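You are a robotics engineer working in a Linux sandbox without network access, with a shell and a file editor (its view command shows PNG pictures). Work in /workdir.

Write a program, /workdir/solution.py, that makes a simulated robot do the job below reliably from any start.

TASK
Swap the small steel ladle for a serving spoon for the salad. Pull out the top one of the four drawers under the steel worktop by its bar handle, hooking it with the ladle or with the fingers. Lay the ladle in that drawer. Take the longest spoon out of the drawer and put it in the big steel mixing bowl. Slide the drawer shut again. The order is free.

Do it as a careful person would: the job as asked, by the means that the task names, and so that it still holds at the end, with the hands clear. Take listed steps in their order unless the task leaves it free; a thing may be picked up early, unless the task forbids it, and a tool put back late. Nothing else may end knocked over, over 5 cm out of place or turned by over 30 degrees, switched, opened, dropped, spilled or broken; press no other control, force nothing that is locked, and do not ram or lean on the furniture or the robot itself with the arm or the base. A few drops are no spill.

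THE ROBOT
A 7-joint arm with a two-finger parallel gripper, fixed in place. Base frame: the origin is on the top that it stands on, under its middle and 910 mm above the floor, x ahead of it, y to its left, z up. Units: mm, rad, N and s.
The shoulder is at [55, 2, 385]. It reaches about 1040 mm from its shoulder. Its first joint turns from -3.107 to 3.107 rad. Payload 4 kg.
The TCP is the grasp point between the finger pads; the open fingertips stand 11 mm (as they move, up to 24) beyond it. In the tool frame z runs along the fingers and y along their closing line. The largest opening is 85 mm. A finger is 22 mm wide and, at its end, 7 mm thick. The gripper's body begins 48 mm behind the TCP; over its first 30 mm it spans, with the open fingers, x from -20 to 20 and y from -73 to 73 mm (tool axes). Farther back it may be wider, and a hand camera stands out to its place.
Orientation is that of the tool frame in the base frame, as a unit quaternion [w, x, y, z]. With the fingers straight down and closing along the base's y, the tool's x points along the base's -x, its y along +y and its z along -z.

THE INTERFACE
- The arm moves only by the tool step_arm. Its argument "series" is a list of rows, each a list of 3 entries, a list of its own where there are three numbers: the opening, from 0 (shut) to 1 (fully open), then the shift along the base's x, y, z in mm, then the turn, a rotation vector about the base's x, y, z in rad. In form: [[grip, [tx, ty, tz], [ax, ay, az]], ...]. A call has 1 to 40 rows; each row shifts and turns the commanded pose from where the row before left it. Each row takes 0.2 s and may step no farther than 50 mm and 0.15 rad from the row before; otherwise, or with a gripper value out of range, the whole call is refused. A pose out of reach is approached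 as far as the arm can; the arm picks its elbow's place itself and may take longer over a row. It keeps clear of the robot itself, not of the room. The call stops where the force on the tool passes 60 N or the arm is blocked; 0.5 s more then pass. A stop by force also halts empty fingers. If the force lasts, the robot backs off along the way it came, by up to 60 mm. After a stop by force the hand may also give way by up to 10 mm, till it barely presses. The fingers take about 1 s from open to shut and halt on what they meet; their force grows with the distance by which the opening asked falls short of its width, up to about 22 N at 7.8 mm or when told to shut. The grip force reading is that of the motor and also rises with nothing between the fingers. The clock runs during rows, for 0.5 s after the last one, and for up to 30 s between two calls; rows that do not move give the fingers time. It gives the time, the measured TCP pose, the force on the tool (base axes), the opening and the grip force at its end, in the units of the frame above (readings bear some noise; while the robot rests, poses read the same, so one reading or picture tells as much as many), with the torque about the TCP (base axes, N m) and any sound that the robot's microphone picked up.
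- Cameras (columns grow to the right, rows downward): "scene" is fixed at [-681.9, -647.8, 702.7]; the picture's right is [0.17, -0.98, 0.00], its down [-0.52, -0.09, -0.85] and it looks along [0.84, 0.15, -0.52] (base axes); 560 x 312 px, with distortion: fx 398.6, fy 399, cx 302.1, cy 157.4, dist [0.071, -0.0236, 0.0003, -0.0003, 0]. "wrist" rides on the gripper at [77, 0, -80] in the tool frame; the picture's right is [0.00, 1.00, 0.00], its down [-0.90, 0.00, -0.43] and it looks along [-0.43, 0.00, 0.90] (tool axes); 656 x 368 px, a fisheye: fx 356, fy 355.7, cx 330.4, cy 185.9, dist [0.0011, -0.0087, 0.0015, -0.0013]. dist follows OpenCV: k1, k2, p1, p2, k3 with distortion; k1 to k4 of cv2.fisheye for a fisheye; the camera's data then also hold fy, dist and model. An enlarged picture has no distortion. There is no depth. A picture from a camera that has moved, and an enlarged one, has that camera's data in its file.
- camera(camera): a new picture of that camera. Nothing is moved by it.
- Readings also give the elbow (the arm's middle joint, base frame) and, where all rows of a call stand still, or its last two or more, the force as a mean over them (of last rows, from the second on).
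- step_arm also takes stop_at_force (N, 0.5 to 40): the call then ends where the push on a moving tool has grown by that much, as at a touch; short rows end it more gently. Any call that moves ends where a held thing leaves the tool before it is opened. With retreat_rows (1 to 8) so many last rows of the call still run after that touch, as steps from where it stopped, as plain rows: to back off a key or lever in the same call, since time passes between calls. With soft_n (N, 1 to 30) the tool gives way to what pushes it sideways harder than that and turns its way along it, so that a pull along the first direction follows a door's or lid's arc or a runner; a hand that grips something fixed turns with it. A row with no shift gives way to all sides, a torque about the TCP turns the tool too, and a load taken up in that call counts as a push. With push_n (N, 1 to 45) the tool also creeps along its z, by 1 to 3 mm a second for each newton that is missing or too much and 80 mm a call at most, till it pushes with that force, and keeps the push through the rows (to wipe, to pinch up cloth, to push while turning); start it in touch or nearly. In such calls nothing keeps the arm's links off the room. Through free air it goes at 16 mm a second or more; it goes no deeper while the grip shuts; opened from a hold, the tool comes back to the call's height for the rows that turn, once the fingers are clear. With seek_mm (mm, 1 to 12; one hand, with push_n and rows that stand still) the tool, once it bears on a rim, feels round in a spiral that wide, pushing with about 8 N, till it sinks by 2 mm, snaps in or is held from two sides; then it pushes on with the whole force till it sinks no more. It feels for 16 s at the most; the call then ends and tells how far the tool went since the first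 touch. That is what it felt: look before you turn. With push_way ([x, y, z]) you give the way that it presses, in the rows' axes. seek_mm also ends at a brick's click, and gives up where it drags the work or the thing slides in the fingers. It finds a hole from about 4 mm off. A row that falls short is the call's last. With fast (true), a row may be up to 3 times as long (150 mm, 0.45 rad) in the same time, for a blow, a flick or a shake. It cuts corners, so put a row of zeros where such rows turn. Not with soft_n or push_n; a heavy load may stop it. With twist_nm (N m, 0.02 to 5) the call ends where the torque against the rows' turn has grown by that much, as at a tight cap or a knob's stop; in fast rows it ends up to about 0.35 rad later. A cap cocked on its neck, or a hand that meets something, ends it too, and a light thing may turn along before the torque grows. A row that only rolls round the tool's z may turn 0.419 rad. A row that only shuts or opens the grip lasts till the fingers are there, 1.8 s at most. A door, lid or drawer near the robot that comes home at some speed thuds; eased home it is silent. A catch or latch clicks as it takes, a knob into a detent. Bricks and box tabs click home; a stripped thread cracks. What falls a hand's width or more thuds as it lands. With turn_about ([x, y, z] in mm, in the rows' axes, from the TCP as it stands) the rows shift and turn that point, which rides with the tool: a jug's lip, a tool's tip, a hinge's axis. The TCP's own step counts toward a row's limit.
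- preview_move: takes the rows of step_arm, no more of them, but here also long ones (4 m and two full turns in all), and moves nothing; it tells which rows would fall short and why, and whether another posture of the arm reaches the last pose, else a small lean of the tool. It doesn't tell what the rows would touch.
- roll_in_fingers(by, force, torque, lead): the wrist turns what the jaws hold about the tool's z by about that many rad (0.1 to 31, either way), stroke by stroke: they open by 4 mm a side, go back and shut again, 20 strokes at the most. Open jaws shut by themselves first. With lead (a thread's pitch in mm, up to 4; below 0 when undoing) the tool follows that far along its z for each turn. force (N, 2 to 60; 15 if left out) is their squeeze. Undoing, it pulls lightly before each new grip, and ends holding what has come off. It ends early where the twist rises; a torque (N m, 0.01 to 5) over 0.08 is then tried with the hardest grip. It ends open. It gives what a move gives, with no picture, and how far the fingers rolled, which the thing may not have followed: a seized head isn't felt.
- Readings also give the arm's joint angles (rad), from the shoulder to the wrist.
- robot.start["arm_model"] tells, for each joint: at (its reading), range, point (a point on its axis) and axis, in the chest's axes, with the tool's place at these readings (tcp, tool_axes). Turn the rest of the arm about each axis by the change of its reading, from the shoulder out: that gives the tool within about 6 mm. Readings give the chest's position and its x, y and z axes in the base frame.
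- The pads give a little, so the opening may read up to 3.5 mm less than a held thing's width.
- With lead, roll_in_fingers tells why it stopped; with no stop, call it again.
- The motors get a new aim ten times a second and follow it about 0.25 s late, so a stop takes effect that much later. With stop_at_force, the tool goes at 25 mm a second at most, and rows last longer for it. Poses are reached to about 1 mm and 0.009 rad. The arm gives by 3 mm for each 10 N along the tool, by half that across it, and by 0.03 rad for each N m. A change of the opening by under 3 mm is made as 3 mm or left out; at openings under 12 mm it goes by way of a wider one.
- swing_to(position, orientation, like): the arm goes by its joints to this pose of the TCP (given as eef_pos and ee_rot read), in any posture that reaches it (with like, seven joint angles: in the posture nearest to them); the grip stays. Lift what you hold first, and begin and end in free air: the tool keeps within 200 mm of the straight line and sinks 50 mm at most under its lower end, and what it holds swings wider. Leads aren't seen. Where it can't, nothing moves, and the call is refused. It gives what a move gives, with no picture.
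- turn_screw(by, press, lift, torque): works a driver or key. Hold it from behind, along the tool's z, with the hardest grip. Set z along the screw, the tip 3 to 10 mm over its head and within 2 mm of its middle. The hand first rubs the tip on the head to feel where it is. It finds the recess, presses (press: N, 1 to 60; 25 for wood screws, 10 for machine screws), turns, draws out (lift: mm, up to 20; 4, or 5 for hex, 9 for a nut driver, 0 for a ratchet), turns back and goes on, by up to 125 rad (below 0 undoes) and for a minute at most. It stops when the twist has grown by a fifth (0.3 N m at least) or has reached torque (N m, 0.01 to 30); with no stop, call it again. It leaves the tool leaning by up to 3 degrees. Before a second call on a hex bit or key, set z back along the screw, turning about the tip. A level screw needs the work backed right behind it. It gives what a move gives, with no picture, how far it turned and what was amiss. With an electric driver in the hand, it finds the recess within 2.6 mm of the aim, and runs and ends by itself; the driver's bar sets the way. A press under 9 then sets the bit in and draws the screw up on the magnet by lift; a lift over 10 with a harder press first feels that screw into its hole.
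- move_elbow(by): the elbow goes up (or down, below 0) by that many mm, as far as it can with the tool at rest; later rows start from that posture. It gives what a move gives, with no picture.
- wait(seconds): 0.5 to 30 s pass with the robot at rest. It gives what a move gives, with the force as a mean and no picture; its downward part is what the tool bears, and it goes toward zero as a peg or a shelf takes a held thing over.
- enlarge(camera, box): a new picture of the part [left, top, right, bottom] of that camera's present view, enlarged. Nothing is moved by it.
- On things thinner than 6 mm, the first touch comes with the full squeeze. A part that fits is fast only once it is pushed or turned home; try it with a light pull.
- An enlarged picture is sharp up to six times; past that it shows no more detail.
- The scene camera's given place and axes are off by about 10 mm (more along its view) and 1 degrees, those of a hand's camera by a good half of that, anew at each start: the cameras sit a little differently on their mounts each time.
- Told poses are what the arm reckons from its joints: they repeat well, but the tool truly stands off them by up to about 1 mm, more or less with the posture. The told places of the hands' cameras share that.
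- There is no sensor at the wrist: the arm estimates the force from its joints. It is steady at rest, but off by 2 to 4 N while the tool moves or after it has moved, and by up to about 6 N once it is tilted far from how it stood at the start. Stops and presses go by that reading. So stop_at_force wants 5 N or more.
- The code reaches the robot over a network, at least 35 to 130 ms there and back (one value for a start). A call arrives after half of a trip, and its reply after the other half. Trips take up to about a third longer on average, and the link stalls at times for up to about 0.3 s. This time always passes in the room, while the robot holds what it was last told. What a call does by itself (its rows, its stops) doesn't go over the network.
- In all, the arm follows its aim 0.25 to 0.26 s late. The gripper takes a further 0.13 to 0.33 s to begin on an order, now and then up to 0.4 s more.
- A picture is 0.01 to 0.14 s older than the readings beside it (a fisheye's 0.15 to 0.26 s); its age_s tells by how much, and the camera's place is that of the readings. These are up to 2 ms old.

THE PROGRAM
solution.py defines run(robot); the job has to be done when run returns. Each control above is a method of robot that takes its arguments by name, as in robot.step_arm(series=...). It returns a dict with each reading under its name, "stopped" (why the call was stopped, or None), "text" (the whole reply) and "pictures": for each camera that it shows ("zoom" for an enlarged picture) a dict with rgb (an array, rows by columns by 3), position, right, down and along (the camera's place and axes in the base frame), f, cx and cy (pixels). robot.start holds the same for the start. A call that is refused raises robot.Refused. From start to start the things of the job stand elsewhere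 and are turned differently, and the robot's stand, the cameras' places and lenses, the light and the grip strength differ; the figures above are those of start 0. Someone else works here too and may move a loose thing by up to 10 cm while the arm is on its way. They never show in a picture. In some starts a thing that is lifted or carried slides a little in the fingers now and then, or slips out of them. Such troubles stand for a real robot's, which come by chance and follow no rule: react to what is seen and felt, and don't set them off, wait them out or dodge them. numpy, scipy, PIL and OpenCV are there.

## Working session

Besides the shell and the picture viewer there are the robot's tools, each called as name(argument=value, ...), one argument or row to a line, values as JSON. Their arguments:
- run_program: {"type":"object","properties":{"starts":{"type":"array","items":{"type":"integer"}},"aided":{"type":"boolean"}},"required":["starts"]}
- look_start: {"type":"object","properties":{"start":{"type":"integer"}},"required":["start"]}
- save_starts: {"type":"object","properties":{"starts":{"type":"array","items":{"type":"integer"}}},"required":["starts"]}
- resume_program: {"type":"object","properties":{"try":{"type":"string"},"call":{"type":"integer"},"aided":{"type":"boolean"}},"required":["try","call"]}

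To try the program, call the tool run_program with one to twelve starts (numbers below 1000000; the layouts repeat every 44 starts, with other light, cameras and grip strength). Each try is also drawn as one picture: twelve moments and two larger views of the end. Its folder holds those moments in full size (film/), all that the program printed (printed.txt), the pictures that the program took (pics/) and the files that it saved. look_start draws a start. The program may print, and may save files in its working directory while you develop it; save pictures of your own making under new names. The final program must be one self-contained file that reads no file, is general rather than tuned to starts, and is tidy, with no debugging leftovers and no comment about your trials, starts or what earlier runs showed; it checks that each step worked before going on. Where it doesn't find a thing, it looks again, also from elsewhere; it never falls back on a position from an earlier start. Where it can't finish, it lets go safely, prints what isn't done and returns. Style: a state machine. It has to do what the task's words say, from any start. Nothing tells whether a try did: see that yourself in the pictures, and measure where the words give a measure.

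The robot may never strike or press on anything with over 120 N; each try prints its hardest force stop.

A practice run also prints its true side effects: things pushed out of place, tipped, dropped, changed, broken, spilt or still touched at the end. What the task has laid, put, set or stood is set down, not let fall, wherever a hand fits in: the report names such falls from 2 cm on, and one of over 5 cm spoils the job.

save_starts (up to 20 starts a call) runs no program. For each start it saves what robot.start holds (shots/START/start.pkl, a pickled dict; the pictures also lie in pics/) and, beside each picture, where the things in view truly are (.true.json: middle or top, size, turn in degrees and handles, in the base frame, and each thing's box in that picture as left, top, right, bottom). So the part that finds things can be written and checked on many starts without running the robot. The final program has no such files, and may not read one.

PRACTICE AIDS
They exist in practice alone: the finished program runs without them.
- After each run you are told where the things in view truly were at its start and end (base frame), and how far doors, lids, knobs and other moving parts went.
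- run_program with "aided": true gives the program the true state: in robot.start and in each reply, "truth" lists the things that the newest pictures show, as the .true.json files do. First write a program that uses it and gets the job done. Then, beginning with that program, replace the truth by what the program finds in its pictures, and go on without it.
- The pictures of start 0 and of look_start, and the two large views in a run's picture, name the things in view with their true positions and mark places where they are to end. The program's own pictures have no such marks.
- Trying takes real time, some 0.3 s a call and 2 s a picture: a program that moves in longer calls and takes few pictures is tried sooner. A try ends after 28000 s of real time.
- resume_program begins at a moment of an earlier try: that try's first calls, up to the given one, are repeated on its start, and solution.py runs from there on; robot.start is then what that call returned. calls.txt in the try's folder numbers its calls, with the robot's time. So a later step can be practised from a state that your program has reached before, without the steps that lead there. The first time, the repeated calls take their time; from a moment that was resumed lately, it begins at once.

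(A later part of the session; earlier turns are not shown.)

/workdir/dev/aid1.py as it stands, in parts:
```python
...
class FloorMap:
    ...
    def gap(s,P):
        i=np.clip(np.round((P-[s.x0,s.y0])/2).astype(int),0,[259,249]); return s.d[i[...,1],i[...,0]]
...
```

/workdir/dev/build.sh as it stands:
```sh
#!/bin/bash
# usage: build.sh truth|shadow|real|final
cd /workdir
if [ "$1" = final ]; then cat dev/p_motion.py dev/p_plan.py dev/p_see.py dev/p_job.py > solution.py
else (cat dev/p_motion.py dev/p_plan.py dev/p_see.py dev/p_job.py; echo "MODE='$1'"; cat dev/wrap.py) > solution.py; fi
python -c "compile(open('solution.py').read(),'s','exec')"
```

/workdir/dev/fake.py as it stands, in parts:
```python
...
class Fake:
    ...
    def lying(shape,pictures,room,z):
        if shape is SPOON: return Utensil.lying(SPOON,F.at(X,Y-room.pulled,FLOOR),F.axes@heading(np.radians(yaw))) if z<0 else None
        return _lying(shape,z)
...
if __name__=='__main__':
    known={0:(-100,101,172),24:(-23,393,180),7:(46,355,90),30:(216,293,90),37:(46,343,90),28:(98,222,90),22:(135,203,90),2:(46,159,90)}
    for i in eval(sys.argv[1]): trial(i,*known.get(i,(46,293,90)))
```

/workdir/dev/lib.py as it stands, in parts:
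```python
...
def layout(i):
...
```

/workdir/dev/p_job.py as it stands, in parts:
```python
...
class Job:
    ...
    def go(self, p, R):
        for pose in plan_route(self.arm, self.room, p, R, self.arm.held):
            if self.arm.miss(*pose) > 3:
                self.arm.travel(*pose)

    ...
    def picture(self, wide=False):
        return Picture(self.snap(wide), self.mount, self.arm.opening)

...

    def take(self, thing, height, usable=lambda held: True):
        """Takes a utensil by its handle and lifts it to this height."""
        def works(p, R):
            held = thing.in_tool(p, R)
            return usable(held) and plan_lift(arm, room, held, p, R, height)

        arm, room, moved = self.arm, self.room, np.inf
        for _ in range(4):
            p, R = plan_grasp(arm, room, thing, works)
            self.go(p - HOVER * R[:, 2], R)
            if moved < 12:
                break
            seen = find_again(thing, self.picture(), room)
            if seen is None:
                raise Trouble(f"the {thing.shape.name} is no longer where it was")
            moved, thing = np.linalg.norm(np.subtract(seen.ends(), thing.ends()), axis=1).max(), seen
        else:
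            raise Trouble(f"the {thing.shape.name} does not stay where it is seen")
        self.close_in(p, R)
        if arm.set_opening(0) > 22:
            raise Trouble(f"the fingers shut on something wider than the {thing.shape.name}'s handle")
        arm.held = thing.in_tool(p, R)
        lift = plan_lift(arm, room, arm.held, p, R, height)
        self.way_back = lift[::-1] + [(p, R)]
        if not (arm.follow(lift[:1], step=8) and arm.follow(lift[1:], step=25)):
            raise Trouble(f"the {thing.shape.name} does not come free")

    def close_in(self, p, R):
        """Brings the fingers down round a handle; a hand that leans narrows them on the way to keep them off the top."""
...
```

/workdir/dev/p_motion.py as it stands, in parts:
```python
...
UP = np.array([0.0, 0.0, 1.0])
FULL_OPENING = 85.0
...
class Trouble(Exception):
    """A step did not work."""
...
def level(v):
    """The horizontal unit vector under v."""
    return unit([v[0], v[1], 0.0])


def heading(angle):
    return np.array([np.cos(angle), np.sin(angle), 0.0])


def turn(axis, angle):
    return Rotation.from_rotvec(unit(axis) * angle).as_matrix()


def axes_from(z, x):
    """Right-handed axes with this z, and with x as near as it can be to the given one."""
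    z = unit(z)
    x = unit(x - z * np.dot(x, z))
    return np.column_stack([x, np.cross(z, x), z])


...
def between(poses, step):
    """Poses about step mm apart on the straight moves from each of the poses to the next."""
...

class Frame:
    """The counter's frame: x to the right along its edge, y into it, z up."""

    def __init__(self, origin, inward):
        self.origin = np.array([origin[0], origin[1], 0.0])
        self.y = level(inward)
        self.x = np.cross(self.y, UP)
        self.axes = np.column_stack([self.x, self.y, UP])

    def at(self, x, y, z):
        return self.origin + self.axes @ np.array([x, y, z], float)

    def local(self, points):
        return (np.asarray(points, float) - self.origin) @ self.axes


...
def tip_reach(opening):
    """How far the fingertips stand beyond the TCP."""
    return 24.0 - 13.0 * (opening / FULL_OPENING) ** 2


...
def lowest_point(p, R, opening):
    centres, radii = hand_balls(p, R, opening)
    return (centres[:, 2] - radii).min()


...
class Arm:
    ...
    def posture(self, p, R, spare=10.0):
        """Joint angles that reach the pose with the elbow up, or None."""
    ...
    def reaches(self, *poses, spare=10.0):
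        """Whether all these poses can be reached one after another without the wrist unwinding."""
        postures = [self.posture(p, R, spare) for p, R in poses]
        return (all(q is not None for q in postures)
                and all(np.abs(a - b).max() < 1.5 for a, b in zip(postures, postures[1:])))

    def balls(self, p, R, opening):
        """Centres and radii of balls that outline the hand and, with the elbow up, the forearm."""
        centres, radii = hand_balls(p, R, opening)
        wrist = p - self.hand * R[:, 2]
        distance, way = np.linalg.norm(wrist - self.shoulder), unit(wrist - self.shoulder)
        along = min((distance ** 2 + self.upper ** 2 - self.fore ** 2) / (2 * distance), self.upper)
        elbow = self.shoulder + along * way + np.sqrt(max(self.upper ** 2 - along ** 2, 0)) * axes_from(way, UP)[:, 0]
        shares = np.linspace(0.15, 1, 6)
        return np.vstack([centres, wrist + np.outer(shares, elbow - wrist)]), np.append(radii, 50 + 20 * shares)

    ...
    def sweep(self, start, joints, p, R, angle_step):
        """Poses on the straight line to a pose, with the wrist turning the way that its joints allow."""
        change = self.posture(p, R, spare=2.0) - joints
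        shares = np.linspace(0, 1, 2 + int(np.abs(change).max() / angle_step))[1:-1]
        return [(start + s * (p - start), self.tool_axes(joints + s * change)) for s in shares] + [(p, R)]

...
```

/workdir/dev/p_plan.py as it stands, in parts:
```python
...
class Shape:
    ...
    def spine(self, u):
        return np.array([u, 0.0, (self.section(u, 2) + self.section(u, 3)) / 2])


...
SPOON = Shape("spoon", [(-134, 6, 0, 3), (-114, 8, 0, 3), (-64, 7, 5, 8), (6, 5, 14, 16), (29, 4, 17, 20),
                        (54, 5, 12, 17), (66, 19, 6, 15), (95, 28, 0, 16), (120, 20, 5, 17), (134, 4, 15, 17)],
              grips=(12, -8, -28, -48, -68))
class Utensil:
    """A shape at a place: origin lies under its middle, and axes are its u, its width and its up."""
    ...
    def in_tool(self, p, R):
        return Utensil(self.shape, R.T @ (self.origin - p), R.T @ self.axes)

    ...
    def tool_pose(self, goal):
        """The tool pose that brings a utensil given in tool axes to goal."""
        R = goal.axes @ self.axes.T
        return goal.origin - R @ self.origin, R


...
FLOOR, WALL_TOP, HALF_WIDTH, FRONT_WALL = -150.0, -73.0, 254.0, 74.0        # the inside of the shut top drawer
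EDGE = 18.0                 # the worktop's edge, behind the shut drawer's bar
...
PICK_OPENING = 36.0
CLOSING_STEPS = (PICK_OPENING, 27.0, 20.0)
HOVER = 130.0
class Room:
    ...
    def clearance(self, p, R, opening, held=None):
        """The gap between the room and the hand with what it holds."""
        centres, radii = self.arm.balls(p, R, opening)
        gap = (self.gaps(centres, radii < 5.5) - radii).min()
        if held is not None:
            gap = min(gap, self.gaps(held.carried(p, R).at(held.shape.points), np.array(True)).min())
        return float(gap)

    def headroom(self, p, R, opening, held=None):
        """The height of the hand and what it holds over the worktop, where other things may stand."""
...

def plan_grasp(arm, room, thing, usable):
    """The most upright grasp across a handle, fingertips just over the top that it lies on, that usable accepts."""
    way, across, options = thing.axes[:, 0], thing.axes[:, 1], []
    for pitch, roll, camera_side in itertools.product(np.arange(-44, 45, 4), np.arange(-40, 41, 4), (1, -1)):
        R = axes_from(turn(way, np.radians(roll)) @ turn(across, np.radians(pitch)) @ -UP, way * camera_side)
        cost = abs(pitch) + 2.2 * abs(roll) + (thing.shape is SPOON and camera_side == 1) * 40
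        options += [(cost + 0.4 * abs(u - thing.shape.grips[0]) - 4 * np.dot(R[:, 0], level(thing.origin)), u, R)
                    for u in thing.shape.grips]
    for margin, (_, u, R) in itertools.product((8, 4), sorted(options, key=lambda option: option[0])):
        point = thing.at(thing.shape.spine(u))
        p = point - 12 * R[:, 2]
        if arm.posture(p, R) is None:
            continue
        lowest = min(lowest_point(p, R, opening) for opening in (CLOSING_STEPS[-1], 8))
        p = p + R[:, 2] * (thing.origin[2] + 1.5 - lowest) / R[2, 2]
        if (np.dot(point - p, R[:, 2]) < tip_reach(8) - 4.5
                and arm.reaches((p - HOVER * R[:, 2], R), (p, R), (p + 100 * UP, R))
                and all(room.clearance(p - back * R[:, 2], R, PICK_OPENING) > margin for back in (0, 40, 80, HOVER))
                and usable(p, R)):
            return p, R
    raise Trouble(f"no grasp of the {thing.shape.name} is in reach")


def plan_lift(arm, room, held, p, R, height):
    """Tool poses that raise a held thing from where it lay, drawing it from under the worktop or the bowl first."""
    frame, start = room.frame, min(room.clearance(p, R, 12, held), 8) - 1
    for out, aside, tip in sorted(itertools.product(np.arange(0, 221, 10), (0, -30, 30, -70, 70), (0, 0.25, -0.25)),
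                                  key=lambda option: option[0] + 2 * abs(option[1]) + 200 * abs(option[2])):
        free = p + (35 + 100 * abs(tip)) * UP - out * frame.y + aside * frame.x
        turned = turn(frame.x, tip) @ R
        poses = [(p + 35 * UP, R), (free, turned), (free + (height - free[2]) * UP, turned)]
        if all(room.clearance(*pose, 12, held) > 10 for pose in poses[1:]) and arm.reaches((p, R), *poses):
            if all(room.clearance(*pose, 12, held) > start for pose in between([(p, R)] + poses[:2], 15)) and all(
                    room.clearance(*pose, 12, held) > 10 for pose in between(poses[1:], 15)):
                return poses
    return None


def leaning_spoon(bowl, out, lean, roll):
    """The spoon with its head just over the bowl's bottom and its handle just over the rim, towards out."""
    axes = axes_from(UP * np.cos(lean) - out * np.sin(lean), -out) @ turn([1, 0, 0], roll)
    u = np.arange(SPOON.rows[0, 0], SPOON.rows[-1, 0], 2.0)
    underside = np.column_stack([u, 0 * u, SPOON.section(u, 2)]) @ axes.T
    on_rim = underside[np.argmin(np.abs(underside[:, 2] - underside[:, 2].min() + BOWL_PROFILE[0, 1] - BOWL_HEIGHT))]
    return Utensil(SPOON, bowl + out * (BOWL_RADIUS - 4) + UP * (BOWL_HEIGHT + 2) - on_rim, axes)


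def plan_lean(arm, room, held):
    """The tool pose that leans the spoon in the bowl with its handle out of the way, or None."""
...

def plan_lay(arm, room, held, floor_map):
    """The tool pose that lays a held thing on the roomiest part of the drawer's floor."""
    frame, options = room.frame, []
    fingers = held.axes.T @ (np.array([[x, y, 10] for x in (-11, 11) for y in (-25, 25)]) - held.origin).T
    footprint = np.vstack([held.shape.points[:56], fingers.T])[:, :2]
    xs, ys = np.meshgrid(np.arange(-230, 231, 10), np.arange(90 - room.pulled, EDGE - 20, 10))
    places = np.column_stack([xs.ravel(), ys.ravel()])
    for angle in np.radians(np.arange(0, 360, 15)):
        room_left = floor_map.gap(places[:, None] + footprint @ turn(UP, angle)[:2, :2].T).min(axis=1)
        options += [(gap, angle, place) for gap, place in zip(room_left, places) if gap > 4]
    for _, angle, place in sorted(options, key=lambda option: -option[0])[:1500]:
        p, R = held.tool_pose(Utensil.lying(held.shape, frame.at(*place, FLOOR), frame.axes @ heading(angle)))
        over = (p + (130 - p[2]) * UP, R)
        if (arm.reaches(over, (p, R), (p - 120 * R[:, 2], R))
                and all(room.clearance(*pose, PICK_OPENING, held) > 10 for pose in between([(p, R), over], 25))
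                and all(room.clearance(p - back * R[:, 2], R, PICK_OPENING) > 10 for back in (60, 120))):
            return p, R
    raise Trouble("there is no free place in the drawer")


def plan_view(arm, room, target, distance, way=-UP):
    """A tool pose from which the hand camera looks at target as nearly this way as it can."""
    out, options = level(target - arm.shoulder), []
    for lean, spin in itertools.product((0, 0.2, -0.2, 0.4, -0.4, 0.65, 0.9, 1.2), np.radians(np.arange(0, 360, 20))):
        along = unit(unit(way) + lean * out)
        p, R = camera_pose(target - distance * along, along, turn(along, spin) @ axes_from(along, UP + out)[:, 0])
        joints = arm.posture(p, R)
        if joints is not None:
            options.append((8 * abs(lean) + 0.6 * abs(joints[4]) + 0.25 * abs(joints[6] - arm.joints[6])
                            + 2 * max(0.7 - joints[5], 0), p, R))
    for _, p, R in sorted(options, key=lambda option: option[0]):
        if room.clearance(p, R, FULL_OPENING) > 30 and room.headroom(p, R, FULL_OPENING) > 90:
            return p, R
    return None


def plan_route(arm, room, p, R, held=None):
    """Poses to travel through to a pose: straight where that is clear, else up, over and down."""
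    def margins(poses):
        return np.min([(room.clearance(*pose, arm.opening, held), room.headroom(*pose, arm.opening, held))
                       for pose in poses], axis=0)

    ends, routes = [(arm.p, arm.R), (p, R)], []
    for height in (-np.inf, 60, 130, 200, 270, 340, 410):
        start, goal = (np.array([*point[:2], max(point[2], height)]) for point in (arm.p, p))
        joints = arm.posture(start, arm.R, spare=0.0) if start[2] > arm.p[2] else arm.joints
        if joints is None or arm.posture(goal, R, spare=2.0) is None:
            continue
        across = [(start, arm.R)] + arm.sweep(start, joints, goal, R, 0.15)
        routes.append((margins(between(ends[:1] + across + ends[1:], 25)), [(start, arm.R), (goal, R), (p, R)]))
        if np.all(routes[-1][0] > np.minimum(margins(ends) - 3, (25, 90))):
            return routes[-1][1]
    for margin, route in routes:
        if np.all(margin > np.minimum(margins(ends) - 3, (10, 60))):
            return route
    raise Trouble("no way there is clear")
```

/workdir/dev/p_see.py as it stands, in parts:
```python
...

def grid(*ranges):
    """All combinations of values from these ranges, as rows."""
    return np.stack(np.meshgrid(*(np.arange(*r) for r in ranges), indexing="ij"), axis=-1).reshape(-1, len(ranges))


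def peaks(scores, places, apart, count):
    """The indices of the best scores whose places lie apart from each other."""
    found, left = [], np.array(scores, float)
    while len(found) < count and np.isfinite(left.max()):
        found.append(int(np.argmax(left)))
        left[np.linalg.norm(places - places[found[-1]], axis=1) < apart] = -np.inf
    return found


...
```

```bash
cd /workdir; python - <<'E'
s=open('dev/p_plan.py').read()
a=s.index('def plan_route(')
s=s[:a]+'''def plan_route(arm, room, p, R, held=None):
    """Poses to travel through to a pose: straight where that is clear, else up, over and down; or None."""
    def margins(poses):
        return np.min([(room.clearance(*pose, arm.opening, held), room.headroom(*pose, arm.opening, held))
                       for pose in poses], axis=0)

    def raised(point, axes, height):
        if point[2] >= height:
            return point
        points = (point + (height - point[2]) * UP - level(point - arm.shoulder) * back for back in range(0, 201, 25))
        return next((point for point in points if arm.reaches((point, axes), spare=4)), None)

    if not arm.reaches((p, R), spare=2):
        return None
    ends, routes = [(arm.p, arm.R), (p, R)], []
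    for height in (-np.inf, 60, 130, 200, 270, 340, 410):
        start, goal = (raised(*end, height) for end in ends)
        if start is None or goal is None:
            continue
        joints = arm.posture(start, arm.R, spare=4) if start[2] > arm.p[2] else arm.joints
        across = [(start, arm.R)] + arm.sweep(start, joints, goal, R, 0.15)
        routes.append((margins(between(ends[:1] + across + ends[1:], 25)), [(start, arm.R), (goal, R), (p, R)]))
        if np.all(routes[-1][0] > np.minimum(margins(ends) - 3, (25, 90))):
            return routes[-1][1]
    return next((route for margin, route in routes if np.all(margin > np.minimum(margins(ends) - 3, (10, 60)))), None)
'''
a=s.index('def plan_lay('); b=s.index('def plan_view(')
s=s[:a]+'''def plan_lay(arm, room, held, floor_map):
    """The tool pose that lays a held thing on a roomy part of the drawer's floor, with little turning."""
    frame, options = room.frame, []
    fingers = (np.array([[x, y, 10] for x in (-11, 11) for y in (-25, 25)]) - held.origin) @ held.axes
    footprint = np.vstack([held.shape.points, fingers])[:, :2]
    places = grid((-230, 231, 10), (FRONT_WALL + 16 - room.pulled, EDGE - 20, 10))
    for angle in np.radians(np.arange(0, 360, 15)):
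        way = frame.axes @ heading(angle)
        turning = np.arccos(np.clip(np.dot(way, level(arm.R @ held.axes[:, 0])), -1, 1))
        room_left = floor_map.gap(places[:, None] + footprint @ turn(UP, angle)[:2, :2].T).min(axis=1)
        options += [(3 * turning - min(gap, 40) - gap / 10, way, place) for gap, place in zip(room_left, places) if gap > 4]
    for _, way, place in sorted(options, key=lambda option: option[0])[:3000]:
        p, R = held.tool_pose(Utensil.lying(held.shape, frame.at(*place, FLOOR), way))
        over = (p + (130 - p[2]) * UP, R)
        if (arm.reaches(over, (p, R), (p - 120 * R[:, 2], R))
                and all(room.clearance(*pose, PICK_OPENING, held) > 10 for pose in between([(p, R), over], 25))
                and all(room.clearance(p - back * R[:, 2], R, FULL_OPENING) > 10 for back in (110, 120))
                and room.clearance(p - 60 * R[:, 2], R, PICK_OPENING) > 10 and plan_route(arm, room, *over, held)):
            return p, R
    raise Trouble("there is no free place in the drawer")


'''+s[b:]
open('dev/p_plan.py','w').write(s)
s=open('dev/p_job.py').read()
s=s.replace('''        for pose in plan_route(self.arm, self.room, p, R, self.arm.held):
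            if''','''        route = plan_route(self.arm, self.room, p, R, self.arm.held)
        if route is None:
            raise Trouble("no way there is clear")
        for pose in route:
            if''')
open('dev/p_job.py','w').write(s)
s=open('dev/p_see.py').read()
a=s.index('def grid('); b=s.index('def peaks(')
g=s[a:b]; s=s[:a]+s[b:]
open('dev/p_see.py','w').write(s)
s=open('dev/p_motion.py').read()
s=s.replace('class Frame:',g+'class Frame:')
open('dev/p_motion.py','w').write(s)
E
cat > /tmp/t3.py <<'E'
exec(open('/workdir/dev/lib.py').read())
arm,room=layout(22); F=room.frame
for P in(400,350,300,250):
  for yaw in(90,-90):
    room.pulled=P; th=Utensil.lying(SPOON,F.at(135,203-P,-150),F.axes@heading(np.radians(yaw))); out=[]
    for us in(lambda p,R:True,lambda p,R:plan_lift(arm,room,th.in_tool(p,R),p,R,170),lambda p,R:plan_lean(arm,room,th.in_tool(p,R))):
        try: p,R=plan_grasp(arm,room,th,us); out.append(np.degrees(np.arcsin(th.in_tool(p,R).axes[2,:2])).round().tolist())
        except Trouble: out.append(None)
    print(P,yaw,out)
E
python /tmp/t3.py; timeout 200 python dev/fake.py "[28,43]"; grep -h "serving spoon" runs/010_start22/*.txt | head -3 | cut -c1-300
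```

```text
400 90 [[-0.0, -40.0], None, [-0.0, -40.0]]
400 -90 [[24.0, 29.0], [24.0, 29.0], [24.0, 29.0]]
350 90 [[-4.0, -28.0], None, [-4.0, -28.0]]
350 -90 [[20.0, 26.0], [20.0, 26.0], [20.0, 26.0]]
300 90 [[-4.0, -24.0], None, [-4.0, -24.0]]
300 -90 [[0.0, 28.0], None, [0.0, 28.0]]
250 90 [[0.0, -24.0], None, [0.0, -24.0]]
250 -90 [[-0.0, 24.0], None, [-0.0, 24.0]]
28 ['Done.'] [] 730 4
43 ['Done.'] ['survey', 'take_ladle'] 663 2
```

```bash
cd /workdir; python - <<'E'
s=open('dev/p_plan.py').read()
a=s.index('    def raised(point'); b=s.index('    if not arm.reaches((p, R), spare=2):')
s=s[:a]+s[b:]
s=s.replace("start, goal = (raised(*end, height) for end in ends)","start, goal = (arm.raised(*end, height) for end in ends)")
s=s.replace('''        poses = [(p + 35 * UP, R), (free, turned), (free + (height - free[2]) * UP, turned)]
        if all(room.clearance(*pose, 12, held) > 10 for pose in poses[1:]) and arm.reaches((p, R), *poses):
            if all(room.clearance(*pose, 12, held) > start for pose in between([(p, R)] + poses[:2], 15)) and all(
                    room.clearance(*pose, 12, held) > 10 for pose in between(poses[1:], 15)):
                return poses
''','''        if room.clearance(free, turned, 12, held) < 10:
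            continue
        poses = [(p + 35 * UP, R), (free, turned), (arm.raised(free, turned, height), turned)]
        if (poses[-1][0] is not None and arm.reaches((p, R), *poses, spare=4)
                and all(room.clearance(*pose, 12, held) > 10 for pose in between(poses[1:], 15))
                and all(room.clearance(*pose, 12, held) > start for pose in between([(p, R)] + poses[:2], 15))):
            return poses
''')
s=s.replace("(p, R), (p + 100 * UP, R))\n                and all(room.clearance(p - back * R[:, 2], R, PICK_OPENING) > margin","(p, R), (p + 50 * UP, R))\n                and all(room.clearance(p - back * R[:, 2], R, PICK_OPENING) > margin")
open('dev/p_plan.py','w').write(s)
s=open('dev/p_motion.py').read()
s=s.replace('''    def balls(self, p, R, opening):''','''    def raised(self, p, R, height):
        """The point over p at this height or more, drawn in towards the robot as far as the reach demands; or None."""
        if p[2] >= height:
            return p
        points = (p + (height - p[2]) * UP - back * level(p - self.shoulder) for back in range(0, 201, 25))
        return next((point for point in points if self.reaches((point, R), spare=5)), None)

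    def balls(self, p, R, opening):''')
open('dev/p_motion.py','w').write(s)
E
(timeout 500 python dev/fake.py "range(0,44,2)" > /tmp/a.txt &  timeout 500 python dev/fake.py "range(1,44,2)" > /tmp/b.txt; wait); cat /tmp/a.txt /tmp/b.txt | grep -v "\['Done.'\] \[\('survey'\)\?\]"; cat /tmp/a.txt /tmp/b.txt | wc -l; dev/build.sh truth
```

```text
1 ['Done.'] ['take_ladle', 'lay_ladle', 'shut_drawer'] 663 3
21 ['Done.'] ['survey', 'take_ladle'] 657 3
25 ['Done.'] ['survey', 'take_ladle'] 677 3
27 ['Done.'] ['take_ladle'] 655 3
43 ['Done.'] ['survey', 'take_ladle'] 663 3
23
```

```bash
cd /workdir; wc -l /tmp/a.txt /tmp/b.txt; cat /tmp/a.txt | head -5
```

```text
  1 /tmp/a.txt
 22 /tmp/b.txt
 23 total
0 ['Done.'] [] 671 4
```

```bash
cd /workdir; python - <<'E'
s=open('dev/p_plan.py').read()
a=s.index('def plan_grasp('); b=s.index('def leaning_spoon(')
s=s[:a]+'''def grasps(arm, room, thing):
    """Grasps across a handle with the fingertips just over the top that it lies on; the upright and roomy ones first."""
    way, across, options = thing.axes[:, 0], thing.axes[:, 1], []
    for pitch, roll, camera_side in itertools.product(np.arange(-44, 45, 4), np.arange(-40, 41, 4), (1, -1)):
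        R = axes_from(turn(way, np.radians(roll)) @ turn(across, np.radians(pitch)) @ -UP, way * camera_side)
        cost = abs(pitch) + 2.2 * abs(roll) + (thing.shape is SPOON and camera_side == 1) * 40
        options += [(cost + 0.4 * abs(u - thing.shape.grips[0]) - 4 * np.dot(R[:, 0], level(thing.origin)), u, R)
                    for u in thing.shape.grips]
    tight = []
    for _, u, R in sorted(options, key=lambda option: option[0]):
        point = thing.at(thing.shape.spine(u))
        p = point - 12 * R[:, 2]
        if not arm.reaches((p, R)):
            continue
        lowest = min(lowest_point(p, R, opening) for opening in (CLOSING_STEPS[-1], 8))
        p = p + R[:, 2] * (thing.origin[2] + 1.5 - lowest) / R[2, 2]
        if (np.dot(point - p, R[:, 2]) < tip_reach(8) - 4.5 and room.clearance(p, R, PICK_OPENING) > 4
                and arm.reaches((p - HOVER * R[:, 2], R), (p, R), (p + 50 * UP, R))):
            gap = min(room.clearance(p - back * R[:, 2], R, PICK_OPENING) for back in (0, 40, 80, HOVER))
            if gap > 8:
                yield p, R
            elif gap > 4:
                tight.append((p, R))
    yield from tight


def plan_lift(arm, room, held, p, R, height):
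    """Tool poses that raise a held thing from where it lay, drawing it from under the worktop or the bowl first."""
    def clear(poses, gap):
        return all(room.clearance(*pose, 12, held) > gap for pose in between(poses, 15))

    frame, start, loose = room.frame, min(room.clearance(p, R, 12, held), 8) - 1, (p + 35 * UP, R)
    if not clear([(p, R), loose], start):
        return None
    for out, aside, tip in sorted(itertools.product(np.arange(0, 221, 20), (0, -30, 30, -70, 70), (0, 0.25, -0.25)),
                                  key=lambda option: option[0] + 2 * abs(option[1]) + 200 * abs(option[2])):
        free = (p + (35 + 100 * abs(tip)) * UP - out * frame.y + aside * frame.x, turn(frame.x, tip) @ R)
        if room.clearance(*free, 12, held) > 10:
            top = (arm.raised(*free, height), free[1])
            if (top[0] is not None and arm.reaches((p, R), free, top, spare=4)
                    and clear([top, free], 10) and clear([free, loose], start)):
                return [loose, free, top]
    return None


'''+s[b:]
open('dev/p_plan.py','w').write(s)
s=open('dev/p_job.py').read()
a=s.index('    def take(self'); b=s.index('        self.close_in(p, R)')
s=s[:a]+'''    def plan_take(self, thing, height, usable):
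        """A grasp of a utensil, and the poses that lift it to this height."""
        for p, R in itertools.islice(grasps(self.arm, self.room, thing), 150):
            held = thing.in_tool(p, R)
            lift = usable(held) and plan_lift(self.arm, self.room, held, p, R, height)
            if lift:
                return p, R, lift
        raise Trouble(f"no grasp of the {thing.shape.name} is in reach")

    def take(self, thing, height, usable=lambda held: True):
        """Takes a utensil by its handle, after a last look from right over it, and lifts it to this height."""
        arm, moved = self.arm, np.inf
        for _ in range(4):
            p, R, lift = self.plan_take(thing, height, usable)
            self.go(p - HOVER * R[:, 2], R)
            if moved < 12:
                break
            seen = find_again(thing, self.picture(), self.room)
            if seen is None:
                raise Trouble(f"the {thing.shape.name} is no longer where it was")
            moved, thing = np.linalg.norm(np.subtract(seen.ends(), thing.ends()), axis=1).max(), seen
        else:
            raise Trouble(f"the {thing.shape.name} does not stay where it is seen")
'''+s[b:]
s=s.replace('''        arm.held = thing.in_tool(p, R)
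        lift = plan_lift(arm, room, arm.held, p, R, height)
        self.way_back = lift[::-1] + [(p, R)]
''','''        arm.held, self.way_back = thing.in_tool(p, R), lift[::-1] + [(p, R)]
''')
open('dev/p_job.py','w').write(s)
E
sed -i 's/2:(46,159,90)/2:(46,159,0)/' dev/fake.py
(timeout 200 python dev/fake.py "range(0,44,2)" > /tmp/a.txt &  timeout 200 python dev/fake.py "range(1,44,2)" > /tmp/b.txt; wait); cat /tmp/a.txt /tmp/b.txt | grep -v "\['Done.'\] \[\('survey'\)\?\]"; cat /tmp/a.txt /tmp/b.txt | wc -l; dev/build.sh truth
```

```text
2 ['Done.'] ['take_ladle'] 693 4
16 ['Done.'] ['take_ladle'] 672 4
22 ['TAKE_SPOON: no grasp of the spoon is in reach', 'Not done: the longest spoon is not in the bowl.'] ['survey'] 706 14
26 ['Done.'] ['survey', 'take_ladle'] 693 3
30 ['Done.'] ['withdraw'] 729 4
34 ['Done.'] ['take_ladle'] 657 2
1 ['Done.'] ['take_ladle', 'lay_ladle', 'shut_drawer'] 663 5
21 ['Done.'] ['survey', 'take_ladle'] 657 4
25 ['Done.'] ['survey', 'take_ladle'] 677 3
27 ['Done.'] ['take_ladle'] 655 4
43 ['Done.'] ['survey', 'take_ladle'] 663 3
44
```

run_program(
  starts=[45,46,66,44,68,72,74,87],
  aided=true,
)

```text
start 45: the program ran to its end; ended at 269 s after 157 calls; force stops 0; side effects: none; picture: runs/020_start45/film.png
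truly, at the start (base frame, mm): top drawer middle [370.0, 549.0, -131.0], slid to 0.0 (shut 0.0, open 475.0); sauce ladle middle [617.0, 583.0, 30.0], turned 173.0 degrees; steel mixing bowl middle [280.0, 279.0, 63.0], turned -136.0 degrees; toaster oven temperature dial middle [141.0, 597.0, 192.0], turned to 0.0 degrees (shut 0.0, open 270.0); toaster oven timer dial middle [141.0, 597.0, 94.0], turned to 0.0 degrees (shut 0.0, open 270.0)
truly, at the end (base frame, mm): top drawer middle [370.0, 549.0, -131.0], slid to 0.0 (shut 0.0, open 475.0); steel mixing bowl middle [280.0, 279.0, 63.0], turned -136.0 degrees; toaster oven temperature dial middle [141.0, 597.0, 192.0], turned to 0.0 degrees (shut 0.0, open 270.0); toaster oven door middle [-25.0, 451.0, 143.0], turned to -0.0 degrees (shut 0.0, open 88.0)
truly, parts that move: top drawer slides from 0 (shut) to 475 (open) mm: 0 at the start, 0 to 448.5 on the way, 0 at the end; toaster oven temperature dial turns from 0 (shut) to 270 (open) degrees: 0 at the start, 0 to 0 on the way, 0 at the end; toaster oven timer dial turns from 0 (shut) to 270 (open) degrees: 0 at the start, 0 to 0 on the way, 0 at the end; toaster oven door turns from 0 (shut) to 88 (open) degrees: -0 at the start, -0 to -0 on the way, -0 at the end; second drawer slides from 0 (shut) to 475 (open) mm: 0 at the start, 0 to 0 on the way, 0 at the end; third drawer slides from 0 (shut) to 475 (open) mm: 0 at the start, 0 to 0 on the way, 0 at the end
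TAKE_SPOON: no grasp of the spoon is in reach
TAKE_SPOON: no grasp of the spoon is in reach
TAKE_SPOON: no grasp of the spoon is in reach
TAKE_SPOON: no grasp of the spoon is in reach
TAKE_SPOON: no grasp of the spoon is in reach
Not done: the longest spoon is not in the bowl.

start 46: the program ran to its end; ended at 243 s after 122 calls; force stops 0; side effects: none; picture: runs/020_start46/film.png
truly, at the start (base frame, mm): top drawer middle [600.0, 127.0, -131.0], slid to 0.0 (shut 0.0, open 475.0); sauce ladle middle [733.0, -6.0, 30.0], turned -147.0 degrees; steel mixing bowl middle [349.0, 66.0, 63.0], turned -71.0 degrees; toaster oven temperature dial middle [472.0, 323.0, 192.0], turned to 0.0 degrees (shut 0.0, open 270.0); toaster oven timer dial middle [472.0, 323.0, 94.0], turned to 0.0 degrees (shut 0.0, open 270.0); toaster oven door middle [251.0, 337.0, 143.0], turned to -0.0 degrees (shut 0.0, open 88.0); tongs middle [550.0, 301.0, 15.0], turned 91.0 degrees; toaster oven middle [290.0, 497.0, 130.0], turned 0.0 degrees
truly, at the end (base frame, mm): top drawer middle [600.0, 127.0, -131.0], slid to -0.0 (shut 0.0, open 475.0); serving spoon middle [318.0, 121.0, 85.0], turned -59.0 degrees; steel mixing bowl middle [349.0, 66.0, 63.0], turned -71.0 degrees; toaster oven temperature dial middle [472.0, 323.0, 192.0], turned to 0.0 degrees (shut 0.0, open 270.0); toaster oven door middle [251.0, 337.0, 143.0], turned to -0.0 degrees (shut 0.0, open 88.0)
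truly, parts that move: top drawer slides from 0 (shut) to 475 (open) mm: 0 at the start, 0 to 447.3 on the way, -0 at the end; toaster oven temperature dial turns from 0 (shut) to 270 (open) degrees: 0 at the start, 0 to 0 on the way, 0 at the end; toaster oven timer dial turns from 0 (shut) to 270 (open) degrees: 0 at the start, 0 to 0 on the way, 0 at the end; toaster oven door turns from 0 (shut) to 88 (open) degrees: -0 at the start, -0 to -0 on the way, -0 at the end; second drawer slides from 0 (shut) to 475 (open) mm: 0 at the start, 0 to 0 on the way, 0 at the end; third drawer slides from 0 (shut) to 475 (open) mm: 0 at the start, 0 to 0 on the way, 0 at the end; induction hob heat dial turns from 210 (shut) to 0 (open) degrees: 210 at the start, 210 to 210 on the way, 210 at the end
Done.

start 66: the program ran to its end; ended at 248 s after 127 calls; force stops 0; side effects: none; picture: runs/020_start66/film.png
truly, at the start (base frame, mm): top drawer middle [441.0, 549.0, -131.0], slid to 0.0 (shut 0.0, open 475.0); sauce ladle middle [561.0, 562.0, 30.0], turned 143.0 degrees; steel mixing bowl middle [240.0, 330.0, 63.0], turned -83.0 degrees
truly, at the end (base frame, mm): top drawer middle [441.0, 549.0, -131.0], slid to 0.0 (shut 0.0, open 475.0); serving spoon middle [183.0, 325.0, 83.0], turned 19.0 degrees; steel mixing bowl middle [240.0, 330.0, 63.0], turned -83.0 degrees; toaster oven door middle [45.0, 451.0, 143.0], turned to -0.0 degrees (shut 0.0, open 88.0); toaster oven temperature dial middle [211.0, 597.0, 192.0], turned to 0.0 degrees (shut 0.0, open 270.0)
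truly, parts that move: top drawer slides from 0 (shut) to 475 (open) mm: 0 at the start, 0 to 393.6 on the way, 0 at the end; toaster oven temperature dial turns from 0 (shut) to 270 (open) degrees: 0 at the start, 0 to 0 on the way, 0 at the end; toaster oven door turns from 0 (shut) to 88 (open) degrees: -0 at the start, -0 to -0 on the way, -0 at the end; toaster oven timer dial turns from 0 (shut) to 270 (open) degrees: 0 at the start, 0 to 0 on the way, 0 at the end; second drawer slides from 0 (shut) to 475 (open) mm: 0 at the start, 0 to 0 on the way, 0 at the end; third drawer slides from 0 (shut) to 475 (open) mm: 0 at the start, 0 to 0 on the way, 0 at the end
Done.

start 44: the program ran to its end; ended at 793 s after 499 calls; force stops 0; side effects: none; picture: runs/020_start44/film.png
truly, at the start (base frame, mm): top drawer middle [549.0, -370.0, -131.0], slid to 0.0 (shut 0.0, open 475.0); sauce ladle middle [613.0, -463.0, 30.0], turned 138.0 degrees; steel mixing bowl middle [254.0, -158.0, 63.0], turned 144.0 degrees; toaster oven temperature dial middle [597.0, -140.0, 192.0], turned to 0.0 degrees (shut 0.0, open 270.0)
truly, at the end (base frame, mm): top drawer middle [549.0, -370.0, -131.0], slid to 0.0 (shut 0.0, open 475.0); steel mixing bowl middle [254.0, -158.0, 63.0], turned 144.0 degrees; toaster oven door middle [451.0, 25.0, 143.0], turned to -0.0 degrees (shut 0.0, open 88.0); toaster oven temperature dial middle [597.0, -140.0, 192.0], turned to 0.0 degrees (shut 0.0, open 270.0)
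truly, parts that move: top drawer slides from 0 (shut) to 475 (open) mm: 0 at the start, 0 to 402.8 on the way, 0 at the end; toaster oven temperature dial turns from 0 (shut) to 270 (open) degrees: 0 at the start, 0 to 0 on the way, 0 at the end; toaster oven door turns from 0 (shut) to 88 (open) degrees: -0 at the start, -0 to -0 on the way, -0 at the end; toaster oven timer dial turns from 0 (shut) to 270 (open) degrees: 0 at the start, 0 to 0 on the way, 0 at the end; second drawer slides from 0 (shut) to 475 (open) mm: 0 at the start, 0 to 0 on the way, 0 at the end; third drawer slides from 0 (shut) to 475 (open) mm: 0 at the start, 0 to 0 on the way, 0 at the end; induction hob heat dial turns from 210 (shut) to 0 (open) degrees: 210 at the start, 210 to 210 on the way, 210 at the end
TAKE_SPOON: the longest spoon is not to be seen
TAKE_SPOON: the longest spoon is not to be seen
TAKE_SPOON: the longest spoon is not to be seen
TAKE_SPOON: the longest spoon is not to be seen
TAKE_SPOON: the longest spoon is not to be seen
LAY_LADLE: the ladle is not to be seen in the drawer
TAKE_LADLE: the ladle is not to be seen
TAKE_LADLE: the ladle is not to be seen
TAKE_LADLE: the ladle is not to be seen
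TAKE_LADLE: the ladle is not to be seen
TAKE_LADLE: the ladle is not to be seen
Not done: the longest spoon is not in the bowl; the ladle is not in the drawer.

start 68: the program ran to its end; ended at 550 s after 331 calls; force stops 0; side effects: none; picture: runs/020_start68/film.png
truly, at the start (base frame, mm): top drawer middle [549.0, 370.0, -131.0], slid to 0.0 (shut 0.0, open 475.0); sauce ladle middle [419.0, 303.0, 30.0], turned 46.0 degrees; steel mixing bowl middle [594.0, 588.0, 63.0], turned -48.0 degrees
truly, at the end (base frame, mm): top drawer middle [549.0, 370.0, -131.0], slid to 0.0 (shut 0.0, open 475.0); sauce ladle middle [387.0, 370.0, 27.0], turned 17.0 degrees; serving spoon middle [633.0, 631.0, 83.0], turned -148.0 degrees; steel mixing bowl middle [594.0, 588.0, 63.0], turned -49.0 degrees; toaster oven temperature dial middle [779.0, 323.0, 192.0], turned to 0.0 degrees (shut 0.0, open 270.0); toaster oven timer dial middle [779.0, 323.0, 94.0], turned to 0.0 degrees (shut 0.0, open 270.0)
truly, parts that move: top drawer slides from 0 (shut) to 475 (open) mm: 0 at the start, 0 to 401.9 on the way, 0 at the end; toaster oven temperature dial turns from 0 (shut) to 270 (open) degrees: 0 at the start, 0 to 0 on the way, 0 at the end; toaster oven timer dial turns from 0 (shut) to 270 (open) degrees: 0 at the start, 0 to 0 on the way, 0 at the end; toaster oven door turns from 0 (shut) to 88 (open) degrees: -0 at the start, -0 to -0 on the way, -0 at the end; second drawer slides from 0 (shut) to 475 (open) mm: 0 at the start, 0 to 0 on the way, 0 at the end; third drawer slides from 0 (shut) to 475 (open) mm: 0 at the start, 0 to 0 on the way, 0 at the end
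LAY_LADLE: the ladle is not between the fingers
TAKE_LADLE: the ladle is not to be seen
TAKE_LADLE: the ladle is not to be seen
TAKE_LADLE: the ladle is not to be seen
TAKE_LADLE: the ladle is not to be seen
TAKE_LADLE: the ladle is not to be seen
Not done: the ladle is not in the drawer.

start 72: the program ran to its end; ended at 377 s after 223 calls; force stops 0; side effects: none; picture: runs/020_start72/film.png
truly, at the start (base frame, mm): top drawer middle [-77.0, 600.0, -131.0], slid to 0.0 (shut 0.0, open 475.0); sauce ladle middle [24.0, 898.0, 30.0], turned -16.0 degrees; steel mixing bowl middle [51.0, 571.0, 63.0], turned -89.0 degrees
truly, at the end (base frame, mm): top drawer middle [-77.0, 600.0, -131.0], slid to 0.0 (shut 0.0, open 475.0); sauce ladle middle [31.0, 954.0, 26.0], turned -5.0 degrees; serving spoon middle [-11.0, 570.0, 85.0], turned 2.0 degrees; steel mixing bowl middle [51.0, 571.0, 63.0], turned -89.0 degrees; toaster oven temperature dial middle [-273.0, 471.0, 192.0], turned to 0.0 degrees (shut 0.0, open 270.0)
truly, parts that move: top drawer slides from 0 (shut) to 475 (open) mm: 0 at the start, 0 to 447.2 on the way, 0 at the end; toaster oven temperature dial turns from 0 (shut) to 270 (open) degrees: 0 at the start, 0 to 0 on the way, 0 at the end; toaster oven door turns from 0 (shut) to 88 (open) degrees: -0 at the start, -0 to -0 on the way, -0 at the end; toaster oven timer dial turns from 0 (shut) to 270 (open) degrees: 0 at the start, 0 to 0 on the way, 0 at the end; second drawer slides from 0 (shut) to 475 (open) mm: 0 at the start, 0 to 0 on the way, 0 at the end; third drawer slides from 0 (shut) to 475 (open) mm: 0 at the start, 0 to 0 on the way, 0 at the end
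TAKE_LADLE: the ladle is not between the fingers
TAKE_LADLE: the arm fell short of its aim (out of reach)
TAKE_LADLE: the arm fell short of its aim (out of reach)
TAKE_LADLE: the arm fell short of its aim (out of reach)
TAKE_LADLE: the arm fell short of its aim (out of reach)
Not done: the ladle is not in the drawer.

start 74: the program ran to its end; ended at 248 s after 124 calls; force stops 0; side effects: none; picture: runs/020_start74/film.png
truly, at the start (base frame, mm): top drawer middle [229.0, 408.0, -131.0], slid to 0.0 (shut 0.0, open 475.0); sauce ladle middle [478.0, 498.0, 30.0], turned 87.0 degrees; steel mixing bowl middle [272.0, 276.0, 63.0], turned -140.0 degrees
truly, at the end (base frame, mm): top drawer middle [229.0, 408.0, -131.0], slid to -0.0 (shut 0.0, open 475.0); serving spoon middle [226.0, 311.0, 83.0], turned -22.0 degrees; steel mixing bowl middle [272.0, 276.0, 63.0], turned -140.0 degrees; toaster oven temperature dial middle [-1.0, 455.0, 192.0], turned to 0.0 degrees (shut 0.0, open 270.0)
truly, parts that move: top drawer slides from 0 (shut) to 475 (open) mm: 0 at the start, 0 to 447.9 on the way, -0 at the end; toaster oven temperature dial turns from 0 (shut) to 270 (open) degrees: 0 at the start, 0 to 0 on the way, 0 at the end; toaster oven door turns from 0 (shut) to 88 (open) degrees: -0 at the start, -0 to -0 on the way, -0 at the end; toaster oven timer dial turns from 0 (shut) to 270 (open) degrees: 0 at the start, 0 to 0 on the way, 0 at the end; second drawer slides from 0 (shut) to 475 (open) mm: 0 at the start, 0 to 0 on the way, 0 at the end; third drawer slides from 0 (shut) to 475 (open) mm: 0 at the start, 0 to 0 on the way, 0 at the end
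Done.

start 87: the program ran to its end; ended at 482 s after 288 calls; force stops 0; side effects: none; picture: runs/020_start87/film.png
truly, at the start (base frame, mm): top drawer middle [370.0, 549.0, -131.0], slid to 0.0 (shut 0.0, open 475.0); sauce ladle middle [646.0, 635.0, 30.0], turned -108.0 degrees; steel mixing bowl middle [221.0, 329.0, 63.0], turned -66.0 degrees
truly, at the end (base frame, mm): top drawer middle [370.0, 549.0, -131.0], slid to 0.0 (shut 0.0, open 475.0); serving spoon middle [161.0, 341.0, 85.0], turned -10.0 degrees; steel mixing bowl middle [221.0, 329.0, 63.0], turned -66.0 degrees; toaster oven temperature dial middle [141.0, 597.0, 192.0], turned to 0.0 degrees (shut 0.0, open 270.0); toaster oven door middle [-25.0, 451.0, 143.0], turned to -0.0 degrees (shut 0.0, open 88.0)
truly, parts that move: top drawer slides from 0 (shut) to 475 (open) mm: 0 at the start, 0 to 449.7 on the way, 0 at the end; toaster oven temperature dial turns from 0 (shut) to 270 (open) degrees: 0 at the start, 0 to 0 on the way, 0 at the end; toaster oven door turns from 0 (shut) to 88 (open) degrees: -0 at the start, -0 to -0 on the way, -0 at the end; toaster oven timer dial turns from 0 (shut) to 270 (open) degrees: 0 at the start, 0 to 0 on the way, 0 at the end; second drawer slides from 0 (shut) to 475 (open) mm: 0 at the start, 0 to 0 on the way, 0 at the end; third drawer slides from 0 (shut) to 475 (open) mm: 0 at the start, 0 to 0 on the way, 0 at the end; induction hob heat dial turns from 210 (shut) to 0 (open) degrees: 210 at the start, 210 to 210 on the way, 210 at the end
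LAY_LADLE: the ladle is not between the fingers
TAKE_LADLE: the ladle is not between the fingers
TAKE_LADLE: the ladle is not to be seen
TAKE_LADLE: the ladle is not to be seen
TAKE_LADLE: the arm fell short of its aim (out of reach)
TAKE_LADLE: the arm fell short of its aim (out of reach)
Done.
```

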